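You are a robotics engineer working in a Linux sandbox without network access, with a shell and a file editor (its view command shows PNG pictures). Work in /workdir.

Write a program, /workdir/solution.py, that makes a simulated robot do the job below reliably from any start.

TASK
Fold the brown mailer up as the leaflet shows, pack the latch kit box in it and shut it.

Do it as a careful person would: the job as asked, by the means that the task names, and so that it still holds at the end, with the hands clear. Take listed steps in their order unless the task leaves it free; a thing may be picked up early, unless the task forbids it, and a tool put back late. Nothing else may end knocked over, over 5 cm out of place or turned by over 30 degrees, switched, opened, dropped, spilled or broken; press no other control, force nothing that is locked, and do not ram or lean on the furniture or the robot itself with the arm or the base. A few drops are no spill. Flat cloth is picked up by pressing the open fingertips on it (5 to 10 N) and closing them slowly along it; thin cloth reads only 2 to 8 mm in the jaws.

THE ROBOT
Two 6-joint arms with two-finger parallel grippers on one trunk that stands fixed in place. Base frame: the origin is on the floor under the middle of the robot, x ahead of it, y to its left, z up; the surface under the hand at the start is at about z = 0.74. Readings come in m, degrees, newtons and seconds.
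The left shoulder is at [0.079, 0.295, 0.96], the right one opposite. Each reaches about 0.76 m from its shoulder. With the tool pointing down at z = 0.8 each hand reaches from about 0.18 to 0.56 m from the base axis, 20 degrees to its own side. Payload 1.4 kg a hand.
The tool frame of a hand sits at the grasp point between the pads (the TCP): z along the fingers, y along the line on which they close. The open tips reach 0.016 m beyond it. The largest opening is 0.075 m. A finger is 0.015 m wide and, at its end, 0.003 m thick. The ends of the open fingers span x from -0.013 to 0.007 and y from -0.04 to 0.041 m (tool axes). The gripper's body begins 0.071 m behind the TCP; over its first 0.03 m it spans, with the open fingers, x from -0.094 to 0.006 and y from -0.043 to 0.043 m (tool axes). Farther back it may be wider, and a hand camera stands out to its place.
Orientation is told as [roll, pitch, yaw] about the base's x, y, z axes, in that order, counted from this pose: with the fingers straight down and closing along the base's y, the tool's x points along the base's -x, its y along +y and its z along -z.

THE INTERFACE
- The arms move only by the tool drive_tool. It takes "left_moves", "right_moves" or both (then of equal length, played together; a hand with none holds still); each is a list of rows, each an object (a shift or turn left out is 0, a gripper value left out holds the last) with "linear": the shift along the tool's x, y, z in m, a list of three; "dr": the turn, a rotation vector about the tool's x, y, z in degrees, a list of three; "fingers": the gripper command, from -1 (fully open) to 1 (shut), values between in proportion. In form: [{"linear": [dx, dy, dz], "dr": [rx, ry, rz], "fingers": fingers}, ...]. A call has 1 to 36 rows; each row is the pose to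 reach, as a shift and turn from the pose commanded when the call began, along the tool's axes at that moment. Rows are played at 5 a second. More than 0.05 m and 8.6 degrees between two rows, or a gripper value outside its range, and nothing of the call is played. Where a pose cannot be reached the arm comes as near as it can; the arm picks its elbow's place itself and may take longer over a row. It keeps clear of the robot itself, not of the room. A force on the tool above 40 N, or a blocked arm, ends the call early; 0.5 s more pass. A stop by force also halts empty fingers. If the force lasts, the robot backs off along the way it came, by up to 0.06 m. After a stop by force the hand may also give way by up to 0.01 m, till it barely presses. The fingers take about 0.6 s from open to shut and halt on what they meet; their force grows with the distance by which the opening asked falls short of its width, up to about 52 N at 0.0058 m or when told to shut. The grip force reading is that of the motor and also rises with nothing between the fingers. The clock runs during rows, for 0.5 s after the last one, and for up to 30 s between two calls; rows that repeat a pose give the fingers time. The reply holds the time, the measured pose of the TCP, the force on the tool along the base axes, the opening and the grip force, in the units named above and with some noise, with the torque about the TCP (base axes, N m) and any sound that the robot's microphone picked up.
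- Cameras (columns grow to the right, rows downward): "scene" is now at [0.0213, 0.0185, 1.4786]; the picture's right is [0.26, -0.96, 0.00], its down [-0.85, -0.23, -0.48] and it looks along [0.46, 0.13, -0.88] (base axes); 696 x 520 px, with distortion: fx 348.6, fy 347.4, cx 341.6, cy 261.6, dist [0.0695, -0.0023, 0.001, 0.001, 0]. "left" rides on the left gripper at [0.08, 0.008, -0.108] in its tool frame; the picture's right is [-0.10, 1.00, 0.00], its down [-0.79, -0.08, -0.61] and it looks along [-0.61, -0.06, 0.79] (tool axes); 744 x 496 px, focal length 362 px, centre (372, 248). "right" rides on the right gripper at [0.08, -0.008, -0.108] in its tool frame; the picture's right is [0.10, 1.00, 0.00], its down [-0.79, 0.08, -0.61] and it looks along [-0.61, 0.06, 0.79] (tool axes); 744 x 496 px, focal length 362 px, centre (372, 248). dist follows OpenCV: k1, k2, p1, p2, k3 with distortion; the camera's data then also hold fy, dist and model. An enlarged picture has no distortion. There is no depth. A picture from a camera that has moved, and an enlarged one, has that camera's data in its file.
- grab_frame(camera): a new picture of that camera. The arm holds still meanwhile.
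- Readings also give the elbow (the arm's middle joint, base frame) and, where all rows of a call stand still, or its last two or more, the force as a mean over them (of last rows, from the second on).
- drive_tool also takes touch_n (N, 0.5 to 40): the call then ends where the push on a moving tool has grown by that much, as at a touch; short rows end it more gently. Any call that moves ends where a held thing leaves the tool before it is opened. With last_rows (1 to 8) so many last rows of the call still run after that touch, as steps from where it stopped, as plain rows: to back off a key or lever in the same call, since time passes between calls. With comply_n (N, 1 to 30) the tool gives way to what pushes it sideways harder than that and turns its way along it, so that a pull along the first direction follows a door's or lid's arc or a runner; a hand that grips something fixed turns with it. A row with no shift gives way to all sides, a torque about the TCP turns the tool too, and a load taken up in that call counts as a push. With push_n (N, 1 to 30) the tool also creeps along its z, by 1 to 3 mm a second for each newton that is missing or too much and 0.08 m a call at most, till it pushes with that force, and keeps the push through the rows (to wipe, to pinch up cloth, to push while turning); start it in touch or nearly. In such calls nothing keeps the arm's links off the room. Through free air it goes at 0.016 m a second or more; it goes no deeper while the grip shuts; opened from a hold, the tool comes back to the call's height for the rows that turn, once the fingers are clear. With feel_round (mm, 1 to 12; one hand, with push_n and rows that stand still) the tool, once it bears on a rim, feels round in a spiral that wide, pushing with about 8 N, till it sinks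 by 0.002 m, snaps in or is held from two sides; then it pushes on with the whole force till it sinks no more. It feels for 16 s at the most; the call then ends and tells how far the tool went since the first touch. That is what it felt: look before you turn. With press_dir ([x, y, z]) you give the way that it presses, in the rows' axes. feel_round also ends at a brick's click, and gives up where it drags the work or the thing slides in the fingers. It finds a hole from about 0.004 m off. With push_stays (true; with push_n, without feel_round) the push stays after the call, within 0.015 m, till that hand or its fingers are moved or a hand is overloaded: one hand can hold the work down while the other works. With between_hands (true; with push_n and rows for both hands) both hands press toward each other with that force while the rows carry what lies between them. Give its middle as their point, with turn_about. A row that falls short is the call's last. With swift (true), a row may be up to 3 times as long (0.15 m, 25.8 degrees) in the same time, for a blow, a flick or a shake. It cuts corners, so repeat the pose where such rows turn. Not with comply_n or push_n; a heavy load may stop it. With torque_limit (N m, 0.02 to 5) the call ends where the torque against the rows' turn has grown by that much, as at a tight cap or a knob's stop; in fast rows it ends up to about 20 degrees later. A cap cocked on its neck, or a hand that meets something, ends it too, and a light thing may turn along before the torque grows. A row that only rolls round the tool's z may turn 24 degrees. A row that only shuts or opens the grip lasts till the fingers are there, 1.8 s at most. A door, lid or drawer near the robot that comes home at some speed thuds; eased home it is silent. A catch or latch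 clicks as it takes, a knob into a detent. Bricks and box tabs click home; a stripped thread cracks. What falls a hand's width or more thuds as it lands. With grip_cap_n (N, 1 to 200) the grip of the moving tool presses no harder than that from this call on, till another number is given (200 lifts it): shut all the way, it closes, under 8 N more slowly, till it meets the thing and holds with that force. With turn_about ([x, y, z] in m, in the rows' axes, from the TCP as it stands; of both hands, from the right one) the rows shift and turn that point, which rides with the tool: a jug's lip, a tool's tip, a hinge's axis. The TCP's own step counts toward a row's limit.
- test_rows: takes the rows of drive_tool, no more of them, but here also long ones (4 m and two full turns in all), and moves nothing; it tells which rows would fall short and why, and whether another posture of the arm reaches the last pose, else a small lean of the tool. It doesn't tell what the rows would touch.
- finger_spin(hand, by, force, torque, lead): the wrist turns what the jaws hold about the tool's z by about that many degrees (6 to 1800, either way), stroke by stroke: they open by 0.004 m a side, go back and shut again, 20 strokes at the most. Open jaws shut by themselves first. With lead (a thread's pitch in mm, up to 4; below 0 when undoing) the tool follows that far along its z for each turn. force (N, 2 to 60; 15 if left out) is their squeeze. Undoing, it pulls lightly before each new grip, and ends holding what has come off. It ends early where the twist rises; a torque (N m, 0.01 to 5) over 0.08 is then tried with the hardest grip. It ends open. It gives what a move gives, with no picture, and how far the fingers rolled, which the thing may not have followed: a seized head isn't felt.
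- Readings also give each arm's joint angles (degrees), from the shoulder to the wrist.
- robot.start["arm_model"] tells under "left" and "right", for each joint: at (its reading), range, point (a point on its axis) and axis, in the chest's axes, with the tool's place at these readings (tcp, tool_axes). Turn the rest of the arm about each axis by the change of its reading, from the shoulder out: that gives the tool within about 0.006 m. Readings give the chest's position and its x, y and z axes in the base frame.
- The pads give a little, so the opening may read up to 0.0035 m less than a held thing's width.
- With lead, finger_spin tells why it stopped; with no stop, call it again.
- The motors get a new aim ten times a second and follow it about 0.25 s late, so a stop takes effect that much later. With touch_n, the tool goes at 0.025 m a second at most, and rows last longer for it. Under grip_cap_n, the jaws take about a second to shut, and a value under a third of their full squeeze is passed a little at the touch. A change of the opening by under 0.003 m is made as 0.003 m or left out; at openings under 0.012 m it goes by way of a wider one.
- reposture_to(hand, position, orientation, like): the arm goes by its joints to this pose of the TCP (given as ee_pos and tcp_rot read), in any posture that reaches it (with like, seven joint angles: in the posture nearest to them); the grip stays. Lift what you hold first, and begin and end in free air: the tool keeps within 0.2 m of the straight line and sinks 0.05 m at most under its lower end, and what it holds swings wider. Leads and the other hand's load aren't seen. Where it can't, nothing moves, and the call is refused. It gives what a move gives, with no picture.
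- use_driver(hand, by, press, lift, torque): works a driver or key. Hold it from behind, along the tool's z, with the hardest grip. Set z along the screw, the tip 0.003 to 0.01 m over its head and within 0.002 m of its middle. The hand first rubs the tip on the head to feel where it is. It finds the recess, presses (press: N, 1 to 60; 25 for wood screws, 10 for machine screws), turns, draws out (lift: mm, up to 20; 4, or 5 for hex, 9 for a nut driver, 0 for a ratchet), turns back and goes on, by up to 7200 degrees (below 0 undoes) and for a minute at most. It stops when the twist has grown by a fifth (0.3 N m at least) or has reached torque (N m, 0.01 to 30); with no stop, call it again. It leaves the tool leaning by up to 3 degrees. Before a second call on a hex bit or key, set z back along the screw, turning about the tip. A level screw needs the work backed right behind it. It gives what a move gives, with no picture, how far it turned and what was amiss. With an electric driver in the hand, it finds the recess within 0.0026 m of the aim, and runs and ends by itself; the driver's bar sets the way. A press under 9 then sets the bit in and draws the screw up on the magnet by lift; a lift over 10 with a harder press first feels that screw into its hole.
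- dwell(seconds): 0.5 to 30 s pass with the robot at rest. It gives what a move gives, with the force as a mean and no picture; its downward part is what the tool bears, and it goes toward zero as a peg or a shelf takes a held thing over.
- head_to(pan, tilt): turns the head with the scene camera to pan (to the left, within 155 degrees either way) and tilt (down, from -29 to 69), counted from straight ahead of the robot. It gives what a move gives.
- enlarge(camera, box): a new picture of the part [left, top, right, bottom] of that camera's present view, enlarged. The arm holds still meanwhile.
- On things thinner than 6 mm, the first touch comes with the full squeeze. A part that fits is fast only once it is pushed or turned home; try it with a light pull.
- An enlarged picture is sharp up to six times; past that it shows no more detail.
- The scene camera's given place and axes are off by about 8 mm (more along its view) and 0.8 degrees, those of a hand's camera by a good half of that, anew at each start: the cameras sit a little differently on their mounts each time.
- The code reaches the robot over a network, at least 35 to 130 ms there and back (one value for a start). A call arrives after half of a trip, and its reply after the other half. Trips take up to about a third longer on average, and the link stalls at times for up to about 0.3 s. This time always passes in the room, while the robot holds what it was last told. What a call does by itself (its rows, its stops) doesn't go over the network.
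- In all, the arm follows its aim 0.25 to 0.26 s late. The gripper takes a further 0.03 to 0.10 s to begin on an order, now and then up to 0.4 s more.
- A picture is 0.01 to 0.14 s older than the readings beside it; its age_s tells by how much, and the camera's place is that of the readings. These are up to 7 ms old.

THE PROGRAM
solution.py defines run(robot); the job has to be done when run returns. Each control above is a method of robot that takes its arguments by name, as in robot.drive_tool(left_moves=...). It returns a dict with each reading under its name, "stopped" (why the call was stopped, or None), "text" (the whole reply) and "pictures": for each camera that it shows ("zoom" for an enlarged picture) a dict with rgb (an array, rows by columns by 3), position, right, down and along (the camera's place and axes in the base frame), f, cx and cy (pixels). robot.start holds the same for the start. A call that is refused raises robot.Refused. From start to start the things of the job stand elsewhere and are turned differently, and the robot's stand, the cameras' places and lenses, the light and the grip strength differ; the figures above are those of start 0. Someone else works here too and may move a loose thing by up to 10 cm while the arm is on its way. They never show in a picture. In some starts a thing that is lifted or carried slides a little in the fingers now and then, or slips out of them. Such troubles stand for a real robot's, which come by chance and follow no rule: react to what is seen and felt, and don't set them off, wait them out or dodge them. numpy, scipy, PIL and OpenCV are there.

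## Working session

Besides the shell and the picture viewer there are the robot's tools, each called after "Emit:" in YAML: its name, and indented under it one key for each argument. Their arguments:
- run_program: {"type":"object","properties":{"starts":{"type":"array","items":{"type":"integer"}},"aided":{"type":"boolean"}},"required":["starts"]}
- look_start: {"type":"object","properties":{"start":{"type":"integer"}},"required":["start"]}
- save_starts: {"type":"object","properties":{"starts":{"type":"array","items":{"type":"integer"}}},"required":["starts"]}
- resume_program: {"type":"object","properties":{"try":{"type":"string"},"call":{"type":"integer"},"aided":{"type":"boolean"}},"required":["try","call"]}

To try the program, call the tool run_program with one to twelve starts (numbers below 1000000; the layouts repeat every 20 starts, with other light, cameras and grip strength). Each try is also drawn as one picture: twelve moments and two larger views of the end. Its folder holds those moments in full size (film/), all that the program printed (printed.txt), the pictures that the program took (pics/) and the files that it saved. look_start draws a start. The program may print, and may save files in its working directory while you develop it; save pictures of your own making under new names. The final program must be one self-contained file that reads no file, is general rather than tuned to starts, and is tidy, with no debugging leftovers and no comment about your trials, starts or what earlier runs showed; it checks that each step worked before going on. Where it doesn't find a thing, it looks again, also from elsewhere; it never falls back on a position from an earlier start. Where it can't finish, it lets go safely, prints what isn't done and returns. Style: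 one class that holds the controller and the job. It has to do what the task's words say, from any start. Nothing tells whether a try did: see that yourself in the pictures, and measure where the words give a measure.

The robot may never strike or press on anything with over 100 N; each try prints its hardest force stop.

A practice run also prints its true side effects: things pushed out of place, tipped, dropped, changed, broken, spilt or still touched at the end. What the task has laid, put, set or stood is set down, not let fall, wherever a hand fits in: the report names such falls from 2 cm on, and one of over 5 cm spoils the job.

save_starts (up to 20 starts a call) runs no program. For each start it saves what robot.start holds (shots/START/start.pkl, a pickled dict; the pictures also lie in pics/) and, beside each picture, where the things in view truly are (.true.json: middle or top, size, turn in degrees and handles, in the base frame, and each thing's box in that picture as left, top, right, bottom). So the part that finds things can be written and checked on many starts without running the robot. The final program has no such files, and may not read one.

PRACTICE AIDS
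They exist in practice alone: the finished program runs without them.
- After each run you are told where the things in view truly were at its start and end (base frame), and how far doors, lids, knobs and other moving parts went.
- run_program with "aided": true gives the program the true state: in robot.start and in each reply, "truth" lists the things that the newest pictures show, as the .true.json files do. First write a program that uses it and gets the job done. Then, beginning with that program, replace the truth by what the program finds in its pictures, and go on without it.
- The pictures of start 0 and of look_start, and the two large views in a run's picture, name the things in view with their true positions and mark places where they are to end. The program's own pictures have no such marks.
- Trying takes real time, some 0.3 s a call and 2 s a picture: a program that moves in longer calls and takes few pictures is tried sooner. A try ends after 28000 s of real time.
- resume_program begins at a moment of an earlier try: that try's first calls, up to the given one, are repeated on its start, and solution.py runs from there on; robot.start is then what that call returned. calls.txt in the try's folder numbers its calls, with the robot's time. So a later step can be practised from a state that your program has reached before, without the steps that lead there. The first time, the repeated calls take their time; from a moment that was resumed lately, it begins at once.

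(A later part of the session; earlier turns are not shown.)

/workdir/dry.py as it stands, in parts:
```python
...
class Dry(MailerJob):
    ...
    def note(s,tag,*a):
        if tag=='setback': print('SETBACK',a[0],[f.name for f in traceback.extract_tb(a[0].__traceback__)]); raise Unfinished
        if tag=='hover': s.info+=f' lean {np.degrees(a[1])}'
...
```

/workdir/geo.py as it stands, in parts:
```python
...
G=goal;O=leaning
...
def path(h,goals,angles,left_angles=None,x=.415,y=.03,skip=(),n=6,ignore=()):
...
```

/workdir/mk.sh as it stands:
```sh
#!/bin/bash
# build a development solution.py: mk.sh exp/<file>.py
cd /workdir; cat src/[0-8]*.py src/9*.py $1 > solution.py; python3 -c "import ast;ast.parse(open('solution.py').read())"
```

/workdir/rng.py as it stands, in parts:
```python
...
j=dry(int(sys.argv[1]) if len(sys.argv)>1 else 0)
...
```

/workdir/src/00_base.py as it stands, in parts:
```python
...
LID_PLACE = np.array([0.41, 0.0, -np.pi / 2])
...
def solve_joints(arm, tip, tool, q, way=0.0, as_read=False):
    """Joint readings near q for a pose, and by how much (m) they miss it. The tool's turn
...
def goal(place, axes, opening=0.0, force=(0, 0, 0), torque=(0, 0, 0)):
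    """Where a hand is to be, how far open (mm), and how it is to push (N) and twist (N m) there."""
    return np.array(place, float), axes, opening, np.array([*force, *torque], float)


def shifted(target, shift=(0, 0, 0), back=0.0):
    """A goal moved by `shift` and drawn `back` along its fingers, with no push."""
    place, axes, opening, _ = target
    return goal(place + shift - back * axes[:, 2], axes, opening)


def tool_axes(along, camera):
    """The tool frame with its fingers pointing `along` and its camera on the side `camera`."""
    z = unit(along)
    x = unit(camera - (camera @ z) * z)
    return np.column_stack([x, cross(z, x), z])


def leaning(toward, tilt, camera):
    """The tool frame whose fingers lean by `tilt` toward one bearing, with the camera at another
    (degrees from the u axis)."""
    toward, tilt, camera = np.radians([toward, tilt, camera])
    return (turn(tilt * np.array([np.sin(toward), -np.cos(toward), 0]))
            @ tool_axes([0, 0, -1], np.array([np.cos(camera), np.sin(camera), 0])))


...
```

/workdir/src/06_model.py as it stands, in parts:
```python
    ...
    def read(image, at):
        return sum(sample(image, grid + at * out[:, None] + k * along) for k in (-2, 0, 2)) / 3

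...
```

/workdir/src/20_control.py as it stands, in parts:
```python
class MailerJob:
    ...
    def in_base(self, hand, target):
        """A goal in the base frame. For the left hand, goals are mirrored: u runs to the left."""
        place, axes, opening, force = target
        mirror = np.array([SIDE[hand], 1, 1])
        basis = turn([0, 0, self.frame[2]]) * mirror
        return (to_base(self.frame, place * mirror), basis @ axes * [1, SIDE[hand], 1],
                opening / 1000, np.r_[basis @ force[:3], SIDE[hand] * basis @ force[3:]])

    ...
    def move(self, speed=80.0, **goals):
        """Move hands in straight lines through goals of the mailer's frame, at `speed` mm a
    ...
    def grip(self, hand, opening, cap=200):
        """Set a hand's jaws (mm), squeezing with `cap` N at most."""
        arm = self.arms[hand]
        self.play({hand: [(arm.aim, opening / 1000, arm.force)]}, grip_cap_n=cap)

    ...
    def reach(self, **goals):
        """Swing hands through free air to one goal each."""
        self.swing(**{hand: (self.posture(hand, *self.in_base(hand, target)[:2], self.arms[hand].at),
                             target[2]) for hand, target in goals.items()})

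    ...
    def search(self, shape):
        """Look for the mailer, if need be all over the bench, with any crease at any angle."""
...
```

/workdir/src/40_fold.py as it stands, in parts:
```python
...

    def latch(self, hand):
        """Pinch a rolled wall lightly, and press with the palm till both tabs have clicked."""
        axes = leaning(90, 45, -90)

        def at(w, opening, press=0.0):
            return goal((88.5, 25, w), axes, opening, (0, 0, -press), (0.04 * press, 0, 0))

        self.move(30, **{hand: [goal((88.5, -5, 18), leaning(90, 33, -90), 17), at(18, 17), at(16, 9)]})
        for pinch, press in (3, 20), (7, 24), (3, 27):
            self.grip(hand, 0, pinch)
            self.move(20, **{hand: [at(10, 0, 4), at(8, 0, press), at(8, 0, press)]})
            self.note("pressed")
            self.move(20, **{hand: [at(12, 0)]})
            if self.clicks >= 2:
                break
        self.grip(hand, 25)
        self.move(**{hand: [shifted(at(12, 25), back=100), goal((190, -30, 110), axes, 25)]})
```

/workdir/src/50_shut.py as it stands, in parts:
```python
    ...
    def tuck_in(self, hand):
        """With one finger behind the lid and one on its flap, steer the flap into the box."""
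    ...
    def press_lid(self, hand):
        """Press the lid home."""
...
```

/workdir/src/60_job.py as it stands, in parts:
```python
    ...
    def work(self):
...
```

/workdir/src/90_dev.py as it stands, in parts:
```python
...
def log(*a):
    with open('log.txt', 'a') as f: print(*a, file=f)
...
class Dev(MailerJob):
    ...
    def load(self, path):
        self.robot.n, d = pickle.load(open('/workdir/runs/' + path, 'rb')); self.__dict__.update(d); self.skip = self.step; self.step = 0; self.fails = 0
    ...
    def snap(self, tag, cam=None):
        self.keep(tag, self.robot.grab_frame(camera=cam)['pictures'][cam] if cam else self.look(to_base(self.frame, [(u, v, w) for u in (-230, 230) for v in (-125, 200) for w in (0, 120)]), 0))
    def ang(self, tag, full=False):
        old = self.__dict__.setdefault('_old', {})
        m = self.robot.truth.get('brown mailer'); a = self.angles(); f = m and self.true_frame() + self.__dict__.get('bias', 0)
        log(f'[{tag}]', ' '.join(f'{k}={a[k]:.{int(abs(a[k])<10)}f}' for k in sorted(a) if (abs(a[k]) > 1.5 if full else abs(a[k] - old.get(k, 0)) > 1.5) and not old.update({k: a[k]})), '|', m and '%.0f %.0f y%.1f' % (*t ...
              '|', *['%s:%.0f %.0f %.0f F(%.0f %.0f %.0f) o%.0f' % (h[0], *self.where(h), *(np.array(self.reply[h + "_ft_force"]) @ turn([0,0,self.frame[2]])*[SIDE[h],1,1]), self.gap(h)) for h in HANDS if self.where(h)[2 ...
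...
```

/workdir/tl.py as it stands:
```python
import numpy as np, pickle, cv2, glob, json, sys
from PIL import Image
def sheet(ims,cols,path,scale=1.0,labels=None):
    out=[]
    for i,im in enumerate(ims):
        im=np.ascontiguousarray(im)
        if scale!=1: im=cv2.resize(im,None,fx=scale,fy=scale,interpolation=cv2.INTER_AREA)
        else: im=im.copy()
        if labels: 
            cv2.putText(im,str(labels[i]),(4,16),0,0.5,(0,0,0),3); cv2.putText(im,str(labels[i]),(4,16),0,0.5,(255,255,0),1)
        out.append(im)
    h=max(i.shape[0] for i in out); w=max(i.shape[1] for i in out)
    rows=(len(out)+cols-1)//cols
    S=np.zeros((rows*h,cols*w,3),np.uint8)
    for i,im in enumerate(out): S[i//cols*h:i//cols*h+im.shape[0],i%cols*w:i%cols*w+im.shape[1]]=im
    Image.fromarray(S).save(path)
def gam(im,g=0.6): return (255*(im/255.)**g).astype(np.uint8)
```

```bash
cd /workdir; for s in 0 4 7; do echo START $s; sed -n '/^=== 9/,/^=== 10/p' runs/085_start$s/log.txt | cut -c1-150 | grep -vE '^\[(26|55|85|110|120|150|165) '; done;  echo START 2; sed -n '/^=== 10/,/^=== 11/p' runs/085_start2/log.txt | cut -c1-150 | grep -vE '^\[(26|55|85|110|120|150|165) '
```

```text
START 0
=== 9 call 305 t 575 real 1266: the left side wall is not rolled in
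  measure 0.90 at [422.   29.8 -91. ] err [ 1.5  0.3 -0.1] 
[steady] B=86 eLF=87 | 0 -3 y-0.7 | l:159 -71 55 F(0 -0 -1) o0 r:65 61 111 F(0 3 8) o2
[righted] F=85 | 0 -3 y-0.7 | l:89 -91 91 F(-1 -0 -1) o0
[tipped] B=75 oR=4.6 tR=1.0 | 2 -2 y-0.5 UP12 t6 | l:247 -6 7 F(1 -0 -1) o0 r:77 86 114 F(-0 -2 -0) o2
[135 [-3  1  0]] eLB=93 eLF=96 tL=28 | 2 -2 y-0.5 | l:78 -4 99 F(2 -2 2) o46
[180 [-1  1  0]] tL=77 | 1 -2 y-0.8 | l:71 -3 62 F(1 -1 2) o65
[200 [ 2  1 -2]] eLB=92 iL=29 oL=88 tL=86 | 1 -2 y-0.8 | l:73 -4 45 F(1 -3 3) o58
[220 [ 2 -2  0]] eLB=89 iL=46 | 1 -2 y-0.8 | l:75 -3 34 F(0 -2 2) o50
[245 [ 2 -5  3]] iL=60 tL=92 | 1 -2 y-0.9 | l:78 -0 23 F(-0 -2 2) o33
   STOPPED call 330 stopped in row 2 (left hand): the held thing left the tool; the commanded pose is now the  ['stops so far: 1, the hardest at 40 N'
[closed] iL=108 oL=90 tL=70 | 2 -1 y-1.3 | l:86 -2 15 F(-0 -1 5) o11
   STOPPED call 332 stopped in row 7 (left hand): the held thing left the tool; the commanded pose is now the  ['stops so far: 1, the hardest at 40 N'
[pressed] B=86 lid=1.6 | 1 -0 y-1.3 | l:90 17 5 F(1 -3 26) o10
[pressed] iL=107 tL=74 | 1 -0 y-1.4 | l:91 14 1 F(-1 -2 26) o9
[pressed] iL=103 tL=77 | 1 -0 y-1.4 |
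  measure 0.95 at [421.6  28.4 -92.3] err [-0.2 -0.1  0.1] tL=89/79 eLF=85/90 iL=89/100 eLB=82/90
--- retry call 345
[steady] iL=100 | 0 1 y-0.4 | l:190 -36 109 F(-0 2 -1) o25
[caught]  | -0 1 y-0.3 | l:80 -6 18 F(1 -1 0) o45
[245 [ 0  1 -5]]  | 0 1 y-0.3 | l:84 -6 17 F(-0 -1 1) o33
[closed] tL=79 | -0 1 y-0.5 | l:89 -5 10 F(-1 -1 2) o10
   call 353 heard click, click
[pressed]  | -0 1 y-0.8 | l:91 20 7 F(0 -5 24) o9
  measure 0.95 at [422.5  28.4 -93. ] err [-0.3 -0.1  0.1] tL=89/79 eLF=82/90 iL=88/100 eLB=82/90
=== 10 call 357 t 670 real 1501: the right side wall is not rolled in
START 4
=== 9 call 271 t 524 real 1142: the left side wall is not rolled in
  measure 0.95 at [419.5  28.4 -90.3] err [0.2 0.1 0. ] 
[steady] B=87 eLF=88 | 0 -0 y-0.3 | l:164 -70 57 F(0 -1 -1) o0
[righted] F=85 | 0 -0 y-0.4 | l:91 -93 89 F(-1 -1 0) o0
[tipped] B=76 oR=5.4 | 2 -0 y-0.3 UP12 t7 | l:247 -6 7 F(-0 1 0) o0 r:77 86 114 F(-0 -2 -0) o2
[135 [-4  0 -1]] eLB=94 eLF=94 tL=30 | 1 -2 y0.1 | l:77 -2 99 F(1 -2 3) o46
[180 [ 2  0 -2]] iL=12 oL=86 tL=82 | 1 -2 y-0.2 | l:74 -2 60 F(-0 -1 2) o66
[200 [ 1 -1  1]] eLB=97 iL=29 oL=87 tL=80 | 1 -2 y-0.2 | l:71 -3 48 F(0 -2 4) o58
[220 [ 4 -1 -5]] eLB=89 iL=46 tL=90 | 1 -2 y-0.2 | l:80 -4 32 F(1 -2 1) o50
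[245 [ 4 -3  2]] iL=59 lid=3.8 tL=93 | 1 -2 y-0.3 | l:80 -3 23 F(-0 1 3) o33
[closed] eLB=92 eLF=92 iL=102 oL=90 tL=71 | 1 -2 y-0.3 | l:87 -2 23 F(3 -5 12) o14
   STOPPED call 297 stopped in row 7 (left hand): the held thing left the tool; the commanded pose is now the  []
[pressed] B=91 eLB=90 eLF=90 iL=105 lid=-0.9 tL=75 | 2 12 y-3.1 | l:93 16 5 F(2 -6 29) o9 r:68 69 111 F(1 2 5) o2
[pressed] iL=104 tL=77 | 2 12 y-3.1 |
[pressed] iL=102 tL=79 | 2 12 y-3.2 | l:96 13 3 F(3 -6 32) o9
  measure 0.96 at [433.2  26.  -91.6] err [-0.1 -0.1  0.1] eLF=84/90 iL=94/99
--- retry call 310
  measure 0.95 at [411.   28.2 -90.6] err [-0.  -0.   0.2] tL=84/80 eLF=83/90 iL=93/99 eLB=83/90
[steady] iL=99 | 0 -0 y-0.0 | l:190 -23 111 F(-0 1 -0) o25 r:64 60 111 F(1 -2 7) o2
[caught] B=89 | 0 -0 y-0.1 | l:80 -6 19 F(1 -1 1) o45
[245 [ 0  1 -3]]  | 0 -0 y-0.0 | l:83 -6 17 F(-0 -1 1) o33
   call 318 heard click, click
[closed] F=87 tL=80 | 0 -0 y0.0 | l:90 -7 11 F(-0 -2 4) o9
[pressed] iL=90 tL=91 | 0 -0 y-0.1 | l:94 21 8 F(2 -2 26) o10
  measure 0.95 at [410.7  27.5 -90.5] err [-0.3 -0.5  0.1] eLF=81/90 eLB=82/90
=== 10 call 325 t 621 real 1385: the right side wall is not rolled in
START 7
=== 9 call 279 t 565 real 1255: the left side wall is not rolled in
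  measure 0.91 at [416.3  31.  -90.3] err [ 0.3 -0.2  0.1] 
[steady] B=85 eLF=87 | -0 1 y-0.6 | l:163 -65 54 F(-1 0 -2) o0
[righted] F=85 | -1 1 y-0.6 | l:90 -91 90 F(0 -0 -2) o0
[tipped] B=76 lid=-0.0 oR=5.7 | 2 -0 y-0.2 UP10 t6 | l:247 -7 8 F(1 -0 0) o0 r:76 86 116 F(-1 -3 -0) o2
[135 [-4  0  0]] eLB=93 eLF=94 tL=29 | 1 -1 y0.2 | l:77 -3 99 F(1 -2 2) o46
[180 [ 3  0 -2]] eLB=89 eLF=89 oL=86 tL=83 | 0 -0 y-0.4 | l:75 -3 60 F(0 -1 2) o65
[200 [ 3 -1 -1]] eLB=94 iL=36 oL=88 tL=78 | 0 -0 y-0.4 | l:74 -3 46 F(-1 -1 3) o58
[220 [ 4 -1 -4]] eLB=89 iL=50 tL=87 | 0 -0 y-0.4 | l:79 -3 33 F(-1 -1 3) o50
[245 [ 2 -3  3]] iL=65 | 0 -0 y-0.4 | l:78 -2 23 F(0 -2 1) o33
[closed] iL=108 lid=4.8 oL=90 tL=69 | 0 -0 y-0.4 | l:86 -2 22 F(0 -5 12) o11
[pressed] B=85 iL=104 tL=76 | 0 1 y-0.9 | l:92 15 5 F(3 -8 28) o9
[pressed]  | 0 1 y-0.9 |
[pressed] iL=102 tL=78 | 0 2 y-1.0 | l:94 12 2 F(2 -6 32) o9
  measure 0.94 at [417.3  30.7 -91.2] err [-0.3 -0.4  0.1] tL=84/80 eLF=84/90 iL=94/100 eLB=82/90
--- retry call 317
[steady] iL=100 | -0 1 y-0.4 | l:187 -35 111 F(-1 1 -0) o25
[caught]  | -0 1 y-0.3 | l:79 -6 18 F(0 -2 0) o45
[245 [ 0  0 -4]]  | -0 1 y-0.3 | l:83 -6 17 F(0 -1 0) o33
   call 322 heard click, click
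[closed] tL=80 | -1 1 y-0.3 | l:88 -6 11 F(-1 -1 6) o9 r:65 64 114 F(-2 2 5) o2
[pressed] B=87 F=88 lid=1.6 | -1 2 y-0.9 | l:93 17 7 F(1 -11 26) o9
  measure 0.93 at [419.5  30.9 -91.9] err [-0.  -0.5  0.1] tL=84/80 eLF=82/90 iL=93/100 eLB=81/90
=== 10 call 329 t 660 real 1500: the right side wall is not rolled in
START 2
=== 10 call 317 t 609 real 1368: the right side wall is not rolled in
[lid] B=88 lid=0.9 wL=4.1 | -1 -0 y0.0 | l:64 62 114 F(-0 -1 -0) o2 r:66 62 111 F(1 1 6) o2
  measure 0.89 at [420.8  33.4 -90.9] err [-0.2 -0.8  0.1] eLB=82/90 eLF=95/90
[steady]  | -1 0 y-0.2 | l:65 62 111 F(-1 2 7) o2 r:147 62 168 F(-1 -0 -1) o70
[tipped]  | -5 2 y-0.6 UP12 t7 | l:77 67 116 F(-0 -2 -1) o2 r:246 -8 9 F(1 -0 2) o0
[135 [-3  2 -1]] tR=32 | -2 2 y-0.4 UP1 t2 | r:77 -4 99 F(-0 -1 2) o46
[180 [ 1  2 -3]] oR=86 tR=83 | -1 0 y-0.2 | r:74 -5 59 F(1 -2 2) o65
[200 [5 0 1]] iR=26 oR=84 tR=87 | -1 1 y-0.2 | r:74 -3 48 F(2 -2 3) o58
[220 [ 4 -6  4]] iR=44 oR=86 tR=82 | -1 1 y-0.2 | r:74 2 38 F(0 -2 2) o50
[245 [ 6 -6  3]] iR=52 oR=89 tR=98 | -1 1 y-0.2 | r:80 1 26 F(-0 0 2) o33
[closed] iR=97 tR=74 | -1 1 y-0.2 | r:85 1 26 F(4 -4 9) o15
[pressed] B=91 iR=108 tR=72 | -3 11 y2.7 | l:68 68 111 F(1 3 5) o2 r:92 18 15 F(3 -10 30) o9
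[pressed]  | -3 11 y2.9 |
[pressed]  | -3 12 y3.1 | r:95 16 12 F(3 -9 34) o9
  measure 0.89 at [434.6  35.2 -89.9] err [-0.4 -1.1  0.1] eLB=82/90 tR=85/75 eLF=96/90 eRF=85/90
--- retry call 358
  measure 0.95 at [410.8  30.3 -89.8] err [-0.2  0.   0.2] eLB=81/90 tR=86/75 eRF=84/90 eLF=98/90
[steady] lid=-1.8 tR=75 | -1 0 y-0.2 UP0 t1 | l:65 60 111 F(1 -1 5) o2 r:186 -26 110 F(-0 1 -0) o25
[caught] iR=104 | -1 0 y-0.1 UP0 t1 | r:78 -6 20 F(1 -1 1) o45
[245 [ 0  0 -4]]  | -1 0 y-0.1 UP0 t1 | r:84 -5 18 F(1 0 -0) o33
[closed] tR=78 | -1 -0 y-0.1 | r:89 -6 13 F(-1 1 1) o9
   call 367 heard click, click
[pressed] iR=100 tR=81 | -1 0 y0.0 | r:93 21 10 F(1 -5 26) o9
  measure 0.95 at [411.1  30.7 -89.6] err [-0.1 -0.7 -0. ] eLB=83/90 tR=85/80 eLF=99/90 eRF=84/90
=== 11 call 373 t 714 real 1639: the kit box is not packed
```

```bash
cd /workdir; cat > /tmp/l.py <<'E'
import glob,re,sys
for d in sorted(glob.glob('runs/%s_*'%sys.argv[1]),key=lambda d:int(d.split('start')[1])):
    st={};out=[];step=None
    for l in open(d+'/log.txt'):
        if l.startswith('==='):
            if out: print(d[9:],step,' ; '.join(out)); out=[]
            step=int(l.split()[1])
        if l.startswith('['):
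            for k,v in re.findall(r'(\w+)=(-?[\d.]+)',l.split('|')[0]): st[k]=float(v)
        if step in (9,10):
            s='L' if step==9 else 'R'
            if 'heard' in l: out.append('CLICK')
            if 'retry' in l: out.append('RETRY')
            m=re.match(r'\[(closed|pressed)',l)
            if m:
                h=re.search(s.lower()+r':(\S+ \S+ \S+) F\((\S+ \S+ \S+)\) o(\d+)',l)
                out.append('%s t%.0f i%.0f'%(m[1][0],st['t'+s],st['i'+s])+(' (%s|%s|%s)'%h.groups() if h else '')+(' F%.0f B%.0f'%(st['F'],st['B']) if m[1]=='closed' else ''))
E
python3 /tmp/l.py 085
```

```text
start0 9 c t70 i108 (86 -2 15|-0 -1 5|11) F85 B84 ; p t70 i108 (90 17 5|1 -3 26|10) ; p t74 i107 (91 14 1|-1 -2 26|9) ; p t77 i103 ; RETRY ; c t79 i100 (89 -5 10|-1 -1 2|10) F85 B86 ; CLICK ; p t79 i100 (91 20 7|0 -5 24|9)
start0 10 c t71 i101 (84 0 26|2 -3 7|13) F88 B89 ; CLICK ; p t80 i101 (89 11 3|0 -6 25|9)
start1 9 CLICK ; c t80 i100 (89 -1 20|1 -2 5|10) F85 B84 ; p t91 i90 (92 17 5|2 -3 27|10)
start1 10 c t69 i107 (87 1 25|1 -2 6|11) F88 B87 ; CLICK ; p t91 i90 (93 16 4|1 -2 25|10)
start2 9 c t69 i105 (86 -1 23|3 -5 14|12) F86 B86 ; CLICK ; p t91 i90 (91 12 2|0 -4 27|9)
start2 10 c t74 i97 (85 1 26|4 -4 9|15) F88 B88 ; p t72 i108 (92 18 15|3 -10 30|9) ; p t72 i108 ; p t72 i108 (95 16 12|3 -9 34|9) ; RETRY ; c t78 i104 (89 -6 13|-1 1 1|9) F88 B91 ; CLICK ; p t81 i100 (93 21 10|1 -5 26|9)
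start3 9 c t69 i108 (86 -2 21|-0 -3 8|11) F86 B83 ; CLICK ; p t91 i89 (90 12 4|1 -4 27|9)
start3 10 c t69 i108 (85 0 24|2 -1 5|11) F88 B88 ; CLICK ; p t90 i91 (90 16 5|-0 -3 25|9)
start4 9 c t71 i102 (87 -2 23|3 -5 12|14) F85 B83 ; p t75 i105 (93 16 5|2 -6 29|9) ; p t77 i104 ; p t79 i102 (96 13 3|3 -6 32|9) ; RETRY ; CLICK ; c t80 i99 (90 -7 11|-0 -2 4|9) F87 B89 ; p t91 i90 (94 21 8|2 -2 26|10)
start4 10 c t71 i101 (85 0 25|2 -2 7|13) F87 B89 ; CLICK ; p t81 i101 (92 15 6|2 -7 26|9)
start5 9 c t69 i106 (85 -2 23|1 -3 10|12) F86 B83 ; CLICK ; p t91 i90 (91 14 5|1 -3 25|10)
start5 10 c t76 i92 (85 -0 25|4 -5 10|16) F88 B88 ; CLICK ; p t91 i90 (91 18 7|-0 -3 25|9)
start6 9 c t76 i104 (90 -4 14|1 -1 2|10) F85 B85 ; CLICK ; p t90 i90 (91 19 5|1 -2 25|10)
start6 10 c t70 i104 (87 1 24|2 -2 5|13) F88 B88 ; CLICK ; p t92 i89 (93 15 4|-0 -4 26|10)
start7 9 c t69 i108 (86 -2 22|0 -5 12|11) F85 B83 ; p t76 i104 (92 15 5|3 -8 28|9) ; p t76 i104 ; p t78 i102 (94 12 2|2 -6 32|9) ; RETRY ; CLICK ; c t80 i100 (88 -6 11|-1 -1 6|9) F85 B85 ; p t80 i100 (93 17 7|1 -11 26|9)
start7 10 c t76 i93 (86 -1 25|3 -3 9|16) F88 B87 ; CLICK ; p t91 i90 (93 20 8|1 -3 26|10)
start8 9 c t70 i110 (86 -2 21|-0 -1 7|9) F85 B86 ; CLICK ; p t85 i96 (89 15 1|-2 -1 21|9)
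start8 10 c t75 i95 (84 -0 25|2 -3 7|15) F88 B88 ; CLICK ; p t81 i99 (90 15 7|1 -6 25|9)
start9 9 c t69 i110 (88 -1 23|2 -4 8|10) F85 B84 ; CLICK ; p t92 i89 (92 11 3|-0 -5 27|10)
start9 10 c t75 i96 (85 -1 24|2 -2 6|15) F88 B88 ; CLICK ; p t86 i96 (92 19 5|-0 -0 21|9)
start10 9 c t69 i109 (87 -2 23|1 -5 13|10) F86 B85 ; CLICK ; p t80 i100 (90 13 4|1 -8 26|9)
start10 10 c t72 i100 (82 1 24|3 -3 9|14) F88 B89 ; CLICK ; p t87 i93 (89 17 5|-1 -5 25|9)
start11 9 c t70 i104 (85 -1 23|3 -5 13|13) F86 B86 ; CLICK ; p t91 i89 (92 12 3|-1 -4 26|9)
start11 10 c t78 i91 (86 -0 24|2 -3 7|17) F88 B88 ; p t78 i102 (91 17 13|1 -9 28|9) ; p t78 i102 ; CLICK ; p t80 i102 (94 16 10|0 -8 32|9)
```

```bash
cd /workdir; export OMP_NUM_THREADS=1; python3 - <<'E'
import re
p='src/40_fold.py'; s=open(p).read()
i=s.index('    def latch(self, hand):')
s=s[:i]+'''    def latch(self, hand):
        """Pinch a rolled wall lightly and press with the palm till both tabs have clicked. Then
        seat them with the palm alone."""
        axes = leaning(90, 50, -90)

        def at(w, opening, press=0.0):
            return goal((88.5, 32, w), axes, opening, (0, 0, -press), (0.05 * press, 0, 0))

        for pinch in 3, 6, 3:
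            self.grip(hand, 27)
            self.move(40, **{hand: [at(17, 27)]})
            self.grip(hand, 0, pinch)
            self.note("pinched")
            self.move(20, **{hand: [at(13, 0, 4), at(12, 0, 20), at(12, 0, 20)]})
            self.note("pressed")
            self.move(20, **{hand: [at(16, 0)]})
            if self.clicks >= 2:
                break
        self.grip(hand, 22)
        self.move(20, **{hand: [at(13, 22, 4), at(12, 22, 24), at(12, 22, 24)]})
        self.note("pressed")
        self.move(20, **{hand: [at(16, 22)]})
        self.note("pressed")
        self.move(**{hand: [shifted(at(16, 22), back=100), goal((190, -30, 110), axes, 22)]})
'''
open(p,'w').write(s)
E
cat rng.py | head -40; cat dry.py | head -50
```

```text
"""joint ranges per step of the dry run"""
from dry import *
j=dry(int(sys.argv[1]) if len(sys.argv)>1 else 0)
R=collections.OrderedDict(); n=0; last=None
for who,fr,cr,plans,_ in j.trace:
    top=who.split('/')[0]; key=(top,sum(v>20 for v in cr.values()))
    for h,p in plans.items():
        for q,o,f in p:
            R.setdefault((key,who,h),[]).append(np.degrees(q))
for (key,who,h),Q in R.items():
    Q=np.array(Q); lo,hi=Q.min(0),Q.max(0)
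    if lo[2]<52 or hi[3]>78 or lo[3]<-78 or lo[4]<20 or hi[4]>160 or hi[5]>108 or lo[5]<-108 or hi[2]>160:
        print(key[1],who[-40:],h,' '.join(f'{a:.0f}..{b:.0f}' for a,b in zip(lo[2:],hi[2:])),'| at min elbow',Q[Q[:,2].argmin()].round())
print(dict(j.miss))
"""dry run of the whole flow on a perfect robot: python errors, reach, clearance"""
from geo import *
import traceback,collections
class Dry(MailerJob):
    def __init__(s,k):
        class R: start=pickle.load(open(f'shots/{k}/start.pkl','rb')); Refused=KeyError
        MailerJob.__init__(s,R); T={t['name']:t for t in (lambda t:t if isinstance(t,list) else t['things'])(json.load(open(f'shots/{k}/pics/000_scene.true.json')))}
        m,b=T['brown mailer'],T['latch kit box']; s.frame=np.array([*m['centre'][:2],(np.radians(m['yaw']))%np.pi-np.pi]); s.kit=np.array([*b['centre'][:2],np.radians(b['yaw'])])
        s.held=False; s.trace=[]; s.miss=collections.defaultdict(float); s.rows=0; s.info=''
    def who(s): return '/'.join(f.name for f in traceback.extract_stack() if f.name in Dry.NAMES)
    NAMES=set(vars(MailerJob))-{'move','play','posture','swing','work','achieve'}
    def note(s,tag,*a):
        if tag=='setback': print('SETBACK',a[0],[f.name for f in traceback.extract_tb(a[0].__traceback__)]); raise Unfinished
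        if tag=='hover': s.info+=f' lean {np.degrees(a[1])}'
    def posture(s,hand,tip,tool,near):
        q,m=solve_joints(s.arms[hand],tip,tool,near)
        if m>.002: w=s.who()+' '+hand; s.miss[w]=max(s.miss[w],round(m*1000))
        return q
    def joints(s,h): return s.arms[h].aim
    def gap(s,h): return max(s.arms[h].opening*1000,50 if s.held and h=='right' else 2)
    def play(s,plans,**o):
        c=split_rows(s.arms,{h:a.sent for h,a in s.arms.items()},{h:s.lead(h,p) for h,p in plans.items()}); n=max(map(len,c.values())); s.rows+=n
        s.trace.append((s.who(),s.frame.copy(),dict(s.creases),plans,{h:(a.aim,a.opening) for h,a in s.arms.items()}))
        if o.get('grip_cap_n')==30: s.held=True
        elif s.held and s.arms['right'].opening>.052: s.held=False; s.kit=KIT_PLACE.copy() if 'aside' in s.who() else s.frame.copy()
    def wait(s,t): pass
    def look(s,*a): return None
    def find_kit(s): return s.kit
    def find_blank(s): pass
    def calibrate(s,h):
        P=s.view_postures(h); s.info+=f' {len(P)}'
        for q in P: s.swing(**{h:(q,75)})
        s.park(h)
    def locate(s,shape=None):
        s.creases.update(shape or {})
        if 'prise_front' in s.who() and shape: s.creases['front']=25
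    def is_packed(s): return np.allclose(s.kit,s.frame)
    def steady(s,h,p):
        s.frame=p.copy(); MailerJob.steady(s,h,p)
    def latch(s,h): s.clicks=2; MailerJob.latch(s,h)
    def measure(s,*a): s.frame=BLANK_PLACE.copy(); return True
fit_kit=None
import geo; geo.fit_kit=lambda *a:None
def dry(k,upto=99):
    j=Dry(k); n=[0]; old=j.achieve
    def ach(*a,**kw):
        if n[0]>=upto: raise Unfinished
        n[0]+=1; old(*a,**kw)
    j.achieve=ach
    try: j.work()
```

```bash
cd /workdir; export OMP_NUM_THREADS=1; cat > exp/u1.py <<'E'
def side_look(j, tag):
    j.snap(tag); j.snap(tag, 'left')
def experiment(j):
    t = j.robot.start['clock']
    if t > 800:
        j.load('085_start9/cp_15.pkl'); h = 'right'
        j.reach(left=G((190, -70, 120), tool_axes([-0.75, 0.45, -0.25], np.array([0, 0, 1.0])), 75))
        side_look(j, 'a')
        old = j.note
        def note(tag, *a):
            old(tag, *a)
            if tag in ('opened', 'pressed') or tag == 'sweep' and a[0] > 130:
                j.snap(f'{tag}{a[0] if a else ""}', 'left')
            if tag == 'pressed': j.snap(tag)
        j.note = note
        j.tuck_in(h); j.press_lid(h); side_look(j, 'z'); j.ang('after')
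    else:
        j.load('085_start7/cp_9.pkl' if t < 590 else '085_start2/cp_10.pkl')
        j.stop_at = 11; j.work()
E
./mk.sh exp/u1.py; python3 rng.py 2>&1 | tail -20; grep -h '^=== \(9\|10\|15\)' runs/085_start{7,2,9}/log.txt; head -5 geo.py
```

```text
0 survey/calibrate left 107..152 13..70 55..125 -74..109 | at min elbow [ 21.  11. 107.  51.  90.   0.]
0 survey/calibrate right 51..130 -2..71 59..122 -74..101 | at min elbow [52. 47. 51. 70. 90. -0.]
0 clear_kit/set_kit_aside/carry_kit right 34..65 57..72 90..90 -48..18 | at min elbow [ 12.  72.  34.  72.  90. -48.]
0 clear_kit/set_kit_aside right 31..36 70..78 90..90 -48..-48 | at min elbow [ 12.  71.  31.  77.  90. -48.]
0 clear_kit/set_kit_aside/grip right 36..36 70..70 90..90 -48..-48 | at min elbow [ 12.  73.  36.  70.  90. -48.]
0 clear_kit/park right 36..108 72..78 90..90 -47..-31 | at min elbow [  9.  64.  36.  78.  90. -47.]
1 raise_back/reach left 38..109 30..64 30..46 -61..-1 | at min elbow [-7. 75. 38. 64. 30. -1.]
1 raise_back left 40..105 -9..61 15..30 -1..36 | at min elbow [-7. 76. 40. 61. 30. -1.]
1 raise_back/sweep left 65..109 -10..10 15..19 28..37 | at min elbow [ 2. 73. 65. 10. 19. 28.]
2 raise_back left 74..140 -17..57 12..28 -14..40 | at min elbow [ 3. 70. 74. -6. 16. 39.]
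2 raise_back/sweep left 112..143 -21..-6 17..28 29..39 | at min elbow [  3.  40. 112. -13.  17.  39.]
2 fold_flap/steady/steady/take_lid/reach left 74..79 58..73 13..32 -88..-19 | at min elbow [  1.  39.  74.  73.  32. -88.]
12 pack/take_kit/reach right 31..102 73..79 90..90 -48..-33 | at min elbow [ 12.  67.  31.  79.  90. -48.]
12 pack/take_kit right 31..36 70..78 90..90 -48..-48 | at min elbow [ 12.  72.  31.  76.  90. -48.]
12 pack/take_kit/grip right 36..36 70..70 90..90 -48..-48 | at min elbow [ 12.  73.  36.  70.  90. -48.]
12 pack/take_kit/carry_kit right 34..34 72..72 90..90 -48..-48 | at min elbow [ 12.  72.  34.  72.  90. -48.]
14 crease_tuck right 81..154 -86..45 35..59 -89..-61 | at min elbow [ 16.  29.  81.  45.  35. -61.]
15 shut_lid/tuck_in right 41..130 3..84 43..48 -75..-57 | at min elbow [ 17.  42.  41.  84.  46. -66.]
15 shut_lid/tuck_in/sweep right 52..129 -10..67 45..63 -57..-51 | at min elbow [ 24.  42.  52.  67.  47. -57.]
{'crease_tuck right': 2}
=== 9 call 279 t 565 real 1255: the left side wall is not rolled in
=== 10 call 329 t 660 real 1500: the right side wall is not rolled in
=== 15 call 447 t 919 real 2089: the lid is not shut
=== 9 call 285 t 552 real 1222: the left side wall is not rolled in
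=== 10 call 317 t 609 real 1368: the right side wall is not rolled in
=== 15 call 456 t 909 real 2051: the lid is not shut
=== 9 call 280 t 574 real 1202: the left side wall is not rolled in
=== 10 call 312 t 631 real 1341: the right side wall is not rolled in
=== 15 call 430 t 887 real 1897: the lid is not shut
"""offline geometry helpers: rough hand shapes, mailer panels, clearance"""
from tl import *
import glob
exec(''.join(open(f).read() for f in sorted(glob.glob('src/[0-8]*.py'))))
np.set_printoptions(precision=1, suppress=True, linewidth=200)
```

```bash
cd /workdir; export OMP_NUM_THREADS=1; cat > /tmp/ik.py <<'E'
import sys; sys.path.insert(0,'/workdir')
from dry import *
j=Dry(9); j.frame=LID_PLACE.copy()
for p,a in (((150,-60,150),(-.8,.45,-.1)),((160,-70,150),(-.7,.55,-.15)),((160,-40,150),(-.8,.4,-.2))):
    g=goal(p,tool_axes(a,np.array([0,0,1.])),75); tip,tool=j.in_base('left',g)[:2]
    q,m=solve_joints(j.arms['left'],tip,tool,j.arms['left'].at); print(np.degrees(q),m)
    g=goal(p,tool_axes(a,np.array([0,0,-1.])),75); tip,tool=j.in_base('left',g)[:2]
    q,m=solve_joints(j.arms['left'],tip,tool,j.arms['left'].at); print(np.degrees(q),m)
print(np.degrees(j.arms['left'].limits).T)
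E
python3 /tmp/ik.py
```

```text
[ -7.9  27.4 149.8 -25.6  15.1 116.3] 0.014548593884393547
[ -0.5   9.9 167.9 -76.3  29.3 -11.1] 1.6143440796732977e-06
[-10.4  21.3 155.5 -25.5  19.5 116.3] 0.018303417093954336
[  2.   -2.5 173.3 -66.7  40.7 -11.5] 0.0004048193376675275
[ -9.   25.5 146.5 -19.1  18.4 116.3] 0.009057361178530433
[ -1.9   2.2 157.1 -42.2  27.3 -25.5] 1.930620161556866e-05
[[-148.  -88.    2.  -88.    2. -118.]
 [ 173.  118.  175.   88.  178.  118.]]
```

```bash
cd /workdir; export OMP_NUM_THREADS=1; sed -i 's/j.reach(left=G((190, -70, 120).*/j.reach(left=G((150, -45, 135), O(172, 45, -8), 75))/' exp/u1.py; ./mk.sh exp/u1.py; cat > /tmp/ik.py <<'E'
import sys; sys.path.insert(0,'/workdir')
from dry import *
j=Dry(9); j.frame=LID_PLACE.copy()
g=goal((150,-45,135),leaning(172,45,-8),75); tip,tool=j.in_base('left',g)[:2]
q,m=solve_joints(j.arms['left'],tip,tool,j.arms['left'].at); print(np.degrees(q),m)
E
python3 /tmp/ik.py
```

```text
[ 11.3   6.1 123.4  31.1  47.9 -63.7] 2.4860133191593486e-06
```

Emit:
resume_program:
  try: "085_start9"
  call: 430
  aided: true

```text
start 9: the program ran to its end; ended at 941 s after 29 calls; force stops 0; side effects: none; picture: runs/086_start9/film.png
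truly, at the start (base frame, m): brown mailer middle [0.45, 0.2, 0.741], turned -90.0 degrees; latch kit box middle [0.556, -0.176, 0.754], turned -65.0 degrees; brown mailer inside top [0.454, 0.2, 0.743], turned -90.0 degrees; brown mailer front wall middle [0.359, 0.2, 0.741], turned to 0.0 degrees (shut 90.0, open 0.0); brown mailer left front ear middle [0.361, 0.317, 0.741], turned to -0.0 degrees (shut 90.0, open 0.0); brown mailer left outer wall middle [0.45, 0.325, 0.741], turned to -0.0 degrees (shut 90.0, open 0.0); brown mailer right front ear middle [0.36, 0.084, 0.741], turned to -0.0 degrees (shut 90.0, open 0.0); brown mailer left wall top middle [0.451, 0.36, 0.741], turned to 0.0 degrees (shut 90.0, open 0.0); brown mailer left inner wall middle [0.451, 0.394, 0.741], turned to 0.0 degrees (shut 90.0, open 0.0); brown mailer right outer wall middle [0.449, 0.075, 0.741], turned to -0.0 degrees (shut 90.0, open 0.0); brown mailer back wall middle [0.54, 0.199, 0.741], turned to -0.0 degrees (shut 90.0, open 0.0); brown mailer left back ear middle [0.54, 0.315, 0.741], turned to 0.0 degrees (shut 90.0, open 0.0); brown mailer right wall top middle [0.448, 0.04, 0.741], turned to 0.0 degrees (shut 90.0, open 0.0); brown mailer right inner wall middle [0.448, 0.006, 0.741], turned to 0.0 degrees (shut 90.0, open 0.0); brown mailer right back ear middle [0.538, 0.083, 0.741], turned to 0.0 degrees (shut 90.0, open 0.0); brown mailer lid middle [0.629, 0.199, 0.741], turned to -0.0 degrees (shut 90.0, open 0.0)
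truly, at the end (base frame, m): brown mailer middle [0.403, -0.001, 0.741], turned -95.0 degrees; brown mailer right wall top middle [0.396, -0.091, 0.805], turned to 85.8 degrees (shut 90.0, open 0.0); brown mailer left wall top middle [0.41, 0.089, 0.805], turned to 90.3 degrees (shut 90.0, open 0.0); brown mailer right lid wing middle [0.397, -0.083, 0.779], turned to 89.9 degrees (shut 90.0, open 0.0); brown mailer right inner wall middle [0.396, -0.087, 0.774], turned to 93.5 degrees (shut 90.0, open 0.0); brown mailer right outer wall middle [0.395, -0.094, 0.773], turned to 89.6 degrees (shut 90.0, open 0.0); brown mailer lid middle [0.403, -0.001, 0.802], turned to 91.1 degrees (shut 90.0, open 0.0); brown mailer left outer wall middle [0.41, 0.092, 0.773], turned to 89.6 degrees (shut 90.0, open 0.0); brown mailer left lid wing middle [0.41, 0.081, 0.779], turned to 89.0 degrees (shut 90.0, open 0.0); brown mailer left inner wall middle [0.409, 0.085, 0.773], turned to 89.0 degrees (shut 90.0, open 0.0); brown mailer tuck flap middle [0.346, 0.003, 0.772], turned to 88.5 degrees (shut 90.0, open 0.0); brown mailer front wall middle [0.343, 0.003, 0.773], turned to 89.2 degrees (shut 90.0, open 0.0); brown mailer back wall middle [0.461, -0.006, 0.773], turned to 91.2 degrees (shut 90.0, open 0.0)
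truly, parts that move: brown mailer front wall turns from 90 (shut) to 0 (open) degrees: 0 at the start, 0 to 142.6 on the way, 89.2 at the end; brown mailer left front ear turns from 90 (shut) to 0 (open) degrees: -0 at the start, -17.3 to 151 on the way, 89.5 at the end; brown mailer left outer wall turns from 90 (shut) to 0 (open) degrees: -0 at the start, -0.6 to 90.7 on the way, 89.6 at the end; brown mailer right front ear turns from 90 (shut) to 0 (open) degrees: -0 at the start, -17.3 to 143.5 on the way, 89.5 at the end; brown mailer left wall top turns from 90 (shut) to 0 (open) degrees: 0 at the start, 0 to 91.5 on the way, 90.3 at the end; brown mailer left inner wall turns from 90 (shut) to 0 (open) degrees: 0 at the start, -0.1 to 110 on the way, 89 at the end; brown mailer right outer wall turns from 90 (shut) to 0 (open) degrees: -0 at the start, -0.1 to 90.4 on the way, 89.6 at the end; brown mailer back wall turns from 90 (shut) to 0 (open) degrees: -0 at the start, -0.1 to 110.5 on the way, 91.2 at the end
DONE
```

Emit:
resume_program:
  try: "085_start7"
  call: 279
  aided: true

```text
start 7: the program ran to its end; ended at 970 s after 215 calls; force stops 2, the hardest at 40 N; side effects: none; picture: runs/087_start7/film.png
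truly, at the start (base frame, m): brown mailer middle [0.33, 0.276, 0.741], turned -106.0 degrees; latch kit box middle [0.466, -0.005, 0.754], turned -45.0 degrees; brown mailer inside top [0.334, 0.275, 0.743], turned -106.0 degrees; brown mailer front wall middle [0.243, 0.301, 0.741], turned to 0.0 degrees (shut 90.0, open 0.0); brown mailer left front ear middle [0.276, 0.412, 0.741], turned to -0.0 degrees (shut 90.0, open 0.0); brown mailer left outer wall middle [0.364, 0.396, 0.741], turned to -0.0 degrees (shut 90.0, open 0.0); brown mailer left wall top middle [0.373, 0.43, 0.741], turned to 0.0 degrees (shut 90.0, open 0.0); brown mailer left back ear middle [0.447, 0.364, 0.741], turned to 0.0 degrees (shut 90.0, open 0.0); brown mailer back wall middle [0.417, 0.251, 0.741], turned to -0.0 degrees (shut 90.0, open 0.0); brown mailer left inner wall middle [0.383, 0.463, 0.741], turned to 0.0 degrees (shut 90.0, open 0.0); brown mailer right front ear middle [0.212, 0.189, 0.741], turned to -0.0 degrees (shut 90.0, open 0.0); brown mailer right outer wall middle [0.296, 0.156, 0.741], turned to -0.0 degrees (shut 90.0, open 0.0); brown mailer right back ear middle [0.384, 0.14, 0.741], turned to 0.0 degrees (shut 90.0, open 0.0); brown mailer right wall top middle [0.286, 0.122, 0.741], turned to 0.0 degrees (shut 90.0, open 0.0); brown mailer left lid wing middle [0.532, 0.329, 0.741], turned to 0.0 degrees (shut 90.0, open 0.0); brown mailer lid middle [0.503, 0.227, 0.741], turned to -0.0 degrees (shut 90.0, open 0.0)
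truly, at the end (base frame, m): brown mailer middle [0.408, 0.031, 0.741], turned -91.0 degrees; latch kit box middle [0.532, -0.234, 0.754], turned -121.0 degrees; brown mailer inside top [0.412, 0.03, 0.743], turned -91.0 degrees; ice chest middle [0.466, -0.695, 0.829], turned -86.0 degrees; brown mailer right inner wall middle [0.405, -0.133, 0.783], turned to 41.8 degrees (shut 90.0, open 0.0); brown mailer left lid wing middle [0.466, 0.135, 0.863], turned to 6.7 degrees (shut 90.0, open 0.0); brown mailer left wall top middle [0.409, 0.121, 0.805], turned to 87.2 degrees (shut 90.0, open 0.0); brown mailer left front ear middle [0.375, 0.121, 0.773], turned to 89.5 degrees (shut 90.0, open 0.0); brown mailer left outer wall middle [0.409, 0.124, 0.773], turned to 89.6 degrees (shut 90.0, open 0.0); brown mailer left inner wall middle [0.409, 0.117, 0.774], turned to 92.1 degrees (shut 90.0, open 0.0); brown mailer right wall top middle [0.405, -0.128, 0.75], turned to 38.7 degrees (shut 90.0, open 0.0); brown mailer left back ear middle [0.442, 0.12, 0.772], turned to 89.5 degrees (shut 90.0, open 0.0); brown mailer right front ear middle [0.363, -0.078, 0.772], turned to 41.9 degrees (shut 90.0, open 0.0); brown mailer right lid wing middle [0.465, -0.076, 0.863], turned to -0.4 degrees (shut 90.0, open 0.0); brown mailer right outer wall middle [0.405, -0.094, 0.744], turned to 5.2 degrees (shut 90.0, open 0.0)
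truly, parts that move: brown mailer front wall turns from 90 (shut) to 0 (open) degrees: 0 at the start, 0 to 141.9 on the way, 87.9 at the end; brown mailer left front ear turns from 90 (shut) to 0 (open) degrees: -0 at the start, -14.7 to 145.1 on the way, 89.5 at the end; brown mailer left outer wall turns from 90 (shut) to 0 (open) degrees: -0 at the start, -0.4 to 90.7 on the way, 89.6 at the end; brown mailer left wall top turns from 90 (shut) to 0 (open) degrees: 0 at the start, 0 to 91.3 on the way, 87.2 at the end; brown mailer left back ear turns from 90 (shut) to 0 (open) degrees: 0 at the start, -5.3 to 138.7 on the way, 89.5 at the end; brown mailer back wall turns from 90 (shut) to 0 (open) degrees: -0 at the start, -0.2 to 108.9 on the way, 89.9 at the end; brown mailer left inner wall turns from 90 (shut) to 0 (open) degrees: 0 at the start, -0.1 to 112 on the way, 92.1 at the end; brown mailer right front ear turns from 90 (shut) to 0 (open) degrees: -0 at the start, -14.7 to 142.9 on the way, 41.9 at the end
retry 10 the right side wall is not rolled in
setback 10 the mailer is not as expected
retry 10 the right side wall is not rolled in
retry 10 the right side wall is not rolled in
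setback 10 stopped in row 23 (right hand): the force on the tool passed its limit at 40 N (the readings are from after the stop); the commanded pose is now the measured one
retry 10 the right side wall is not rolled in
setback 10 stopped in row 15 (right hand): the force on the tool passed its limit at 40 N (the readings are from after the stop); the commanded pose is now the measured one
UNFINISHED the right side wall is not rolled in
```

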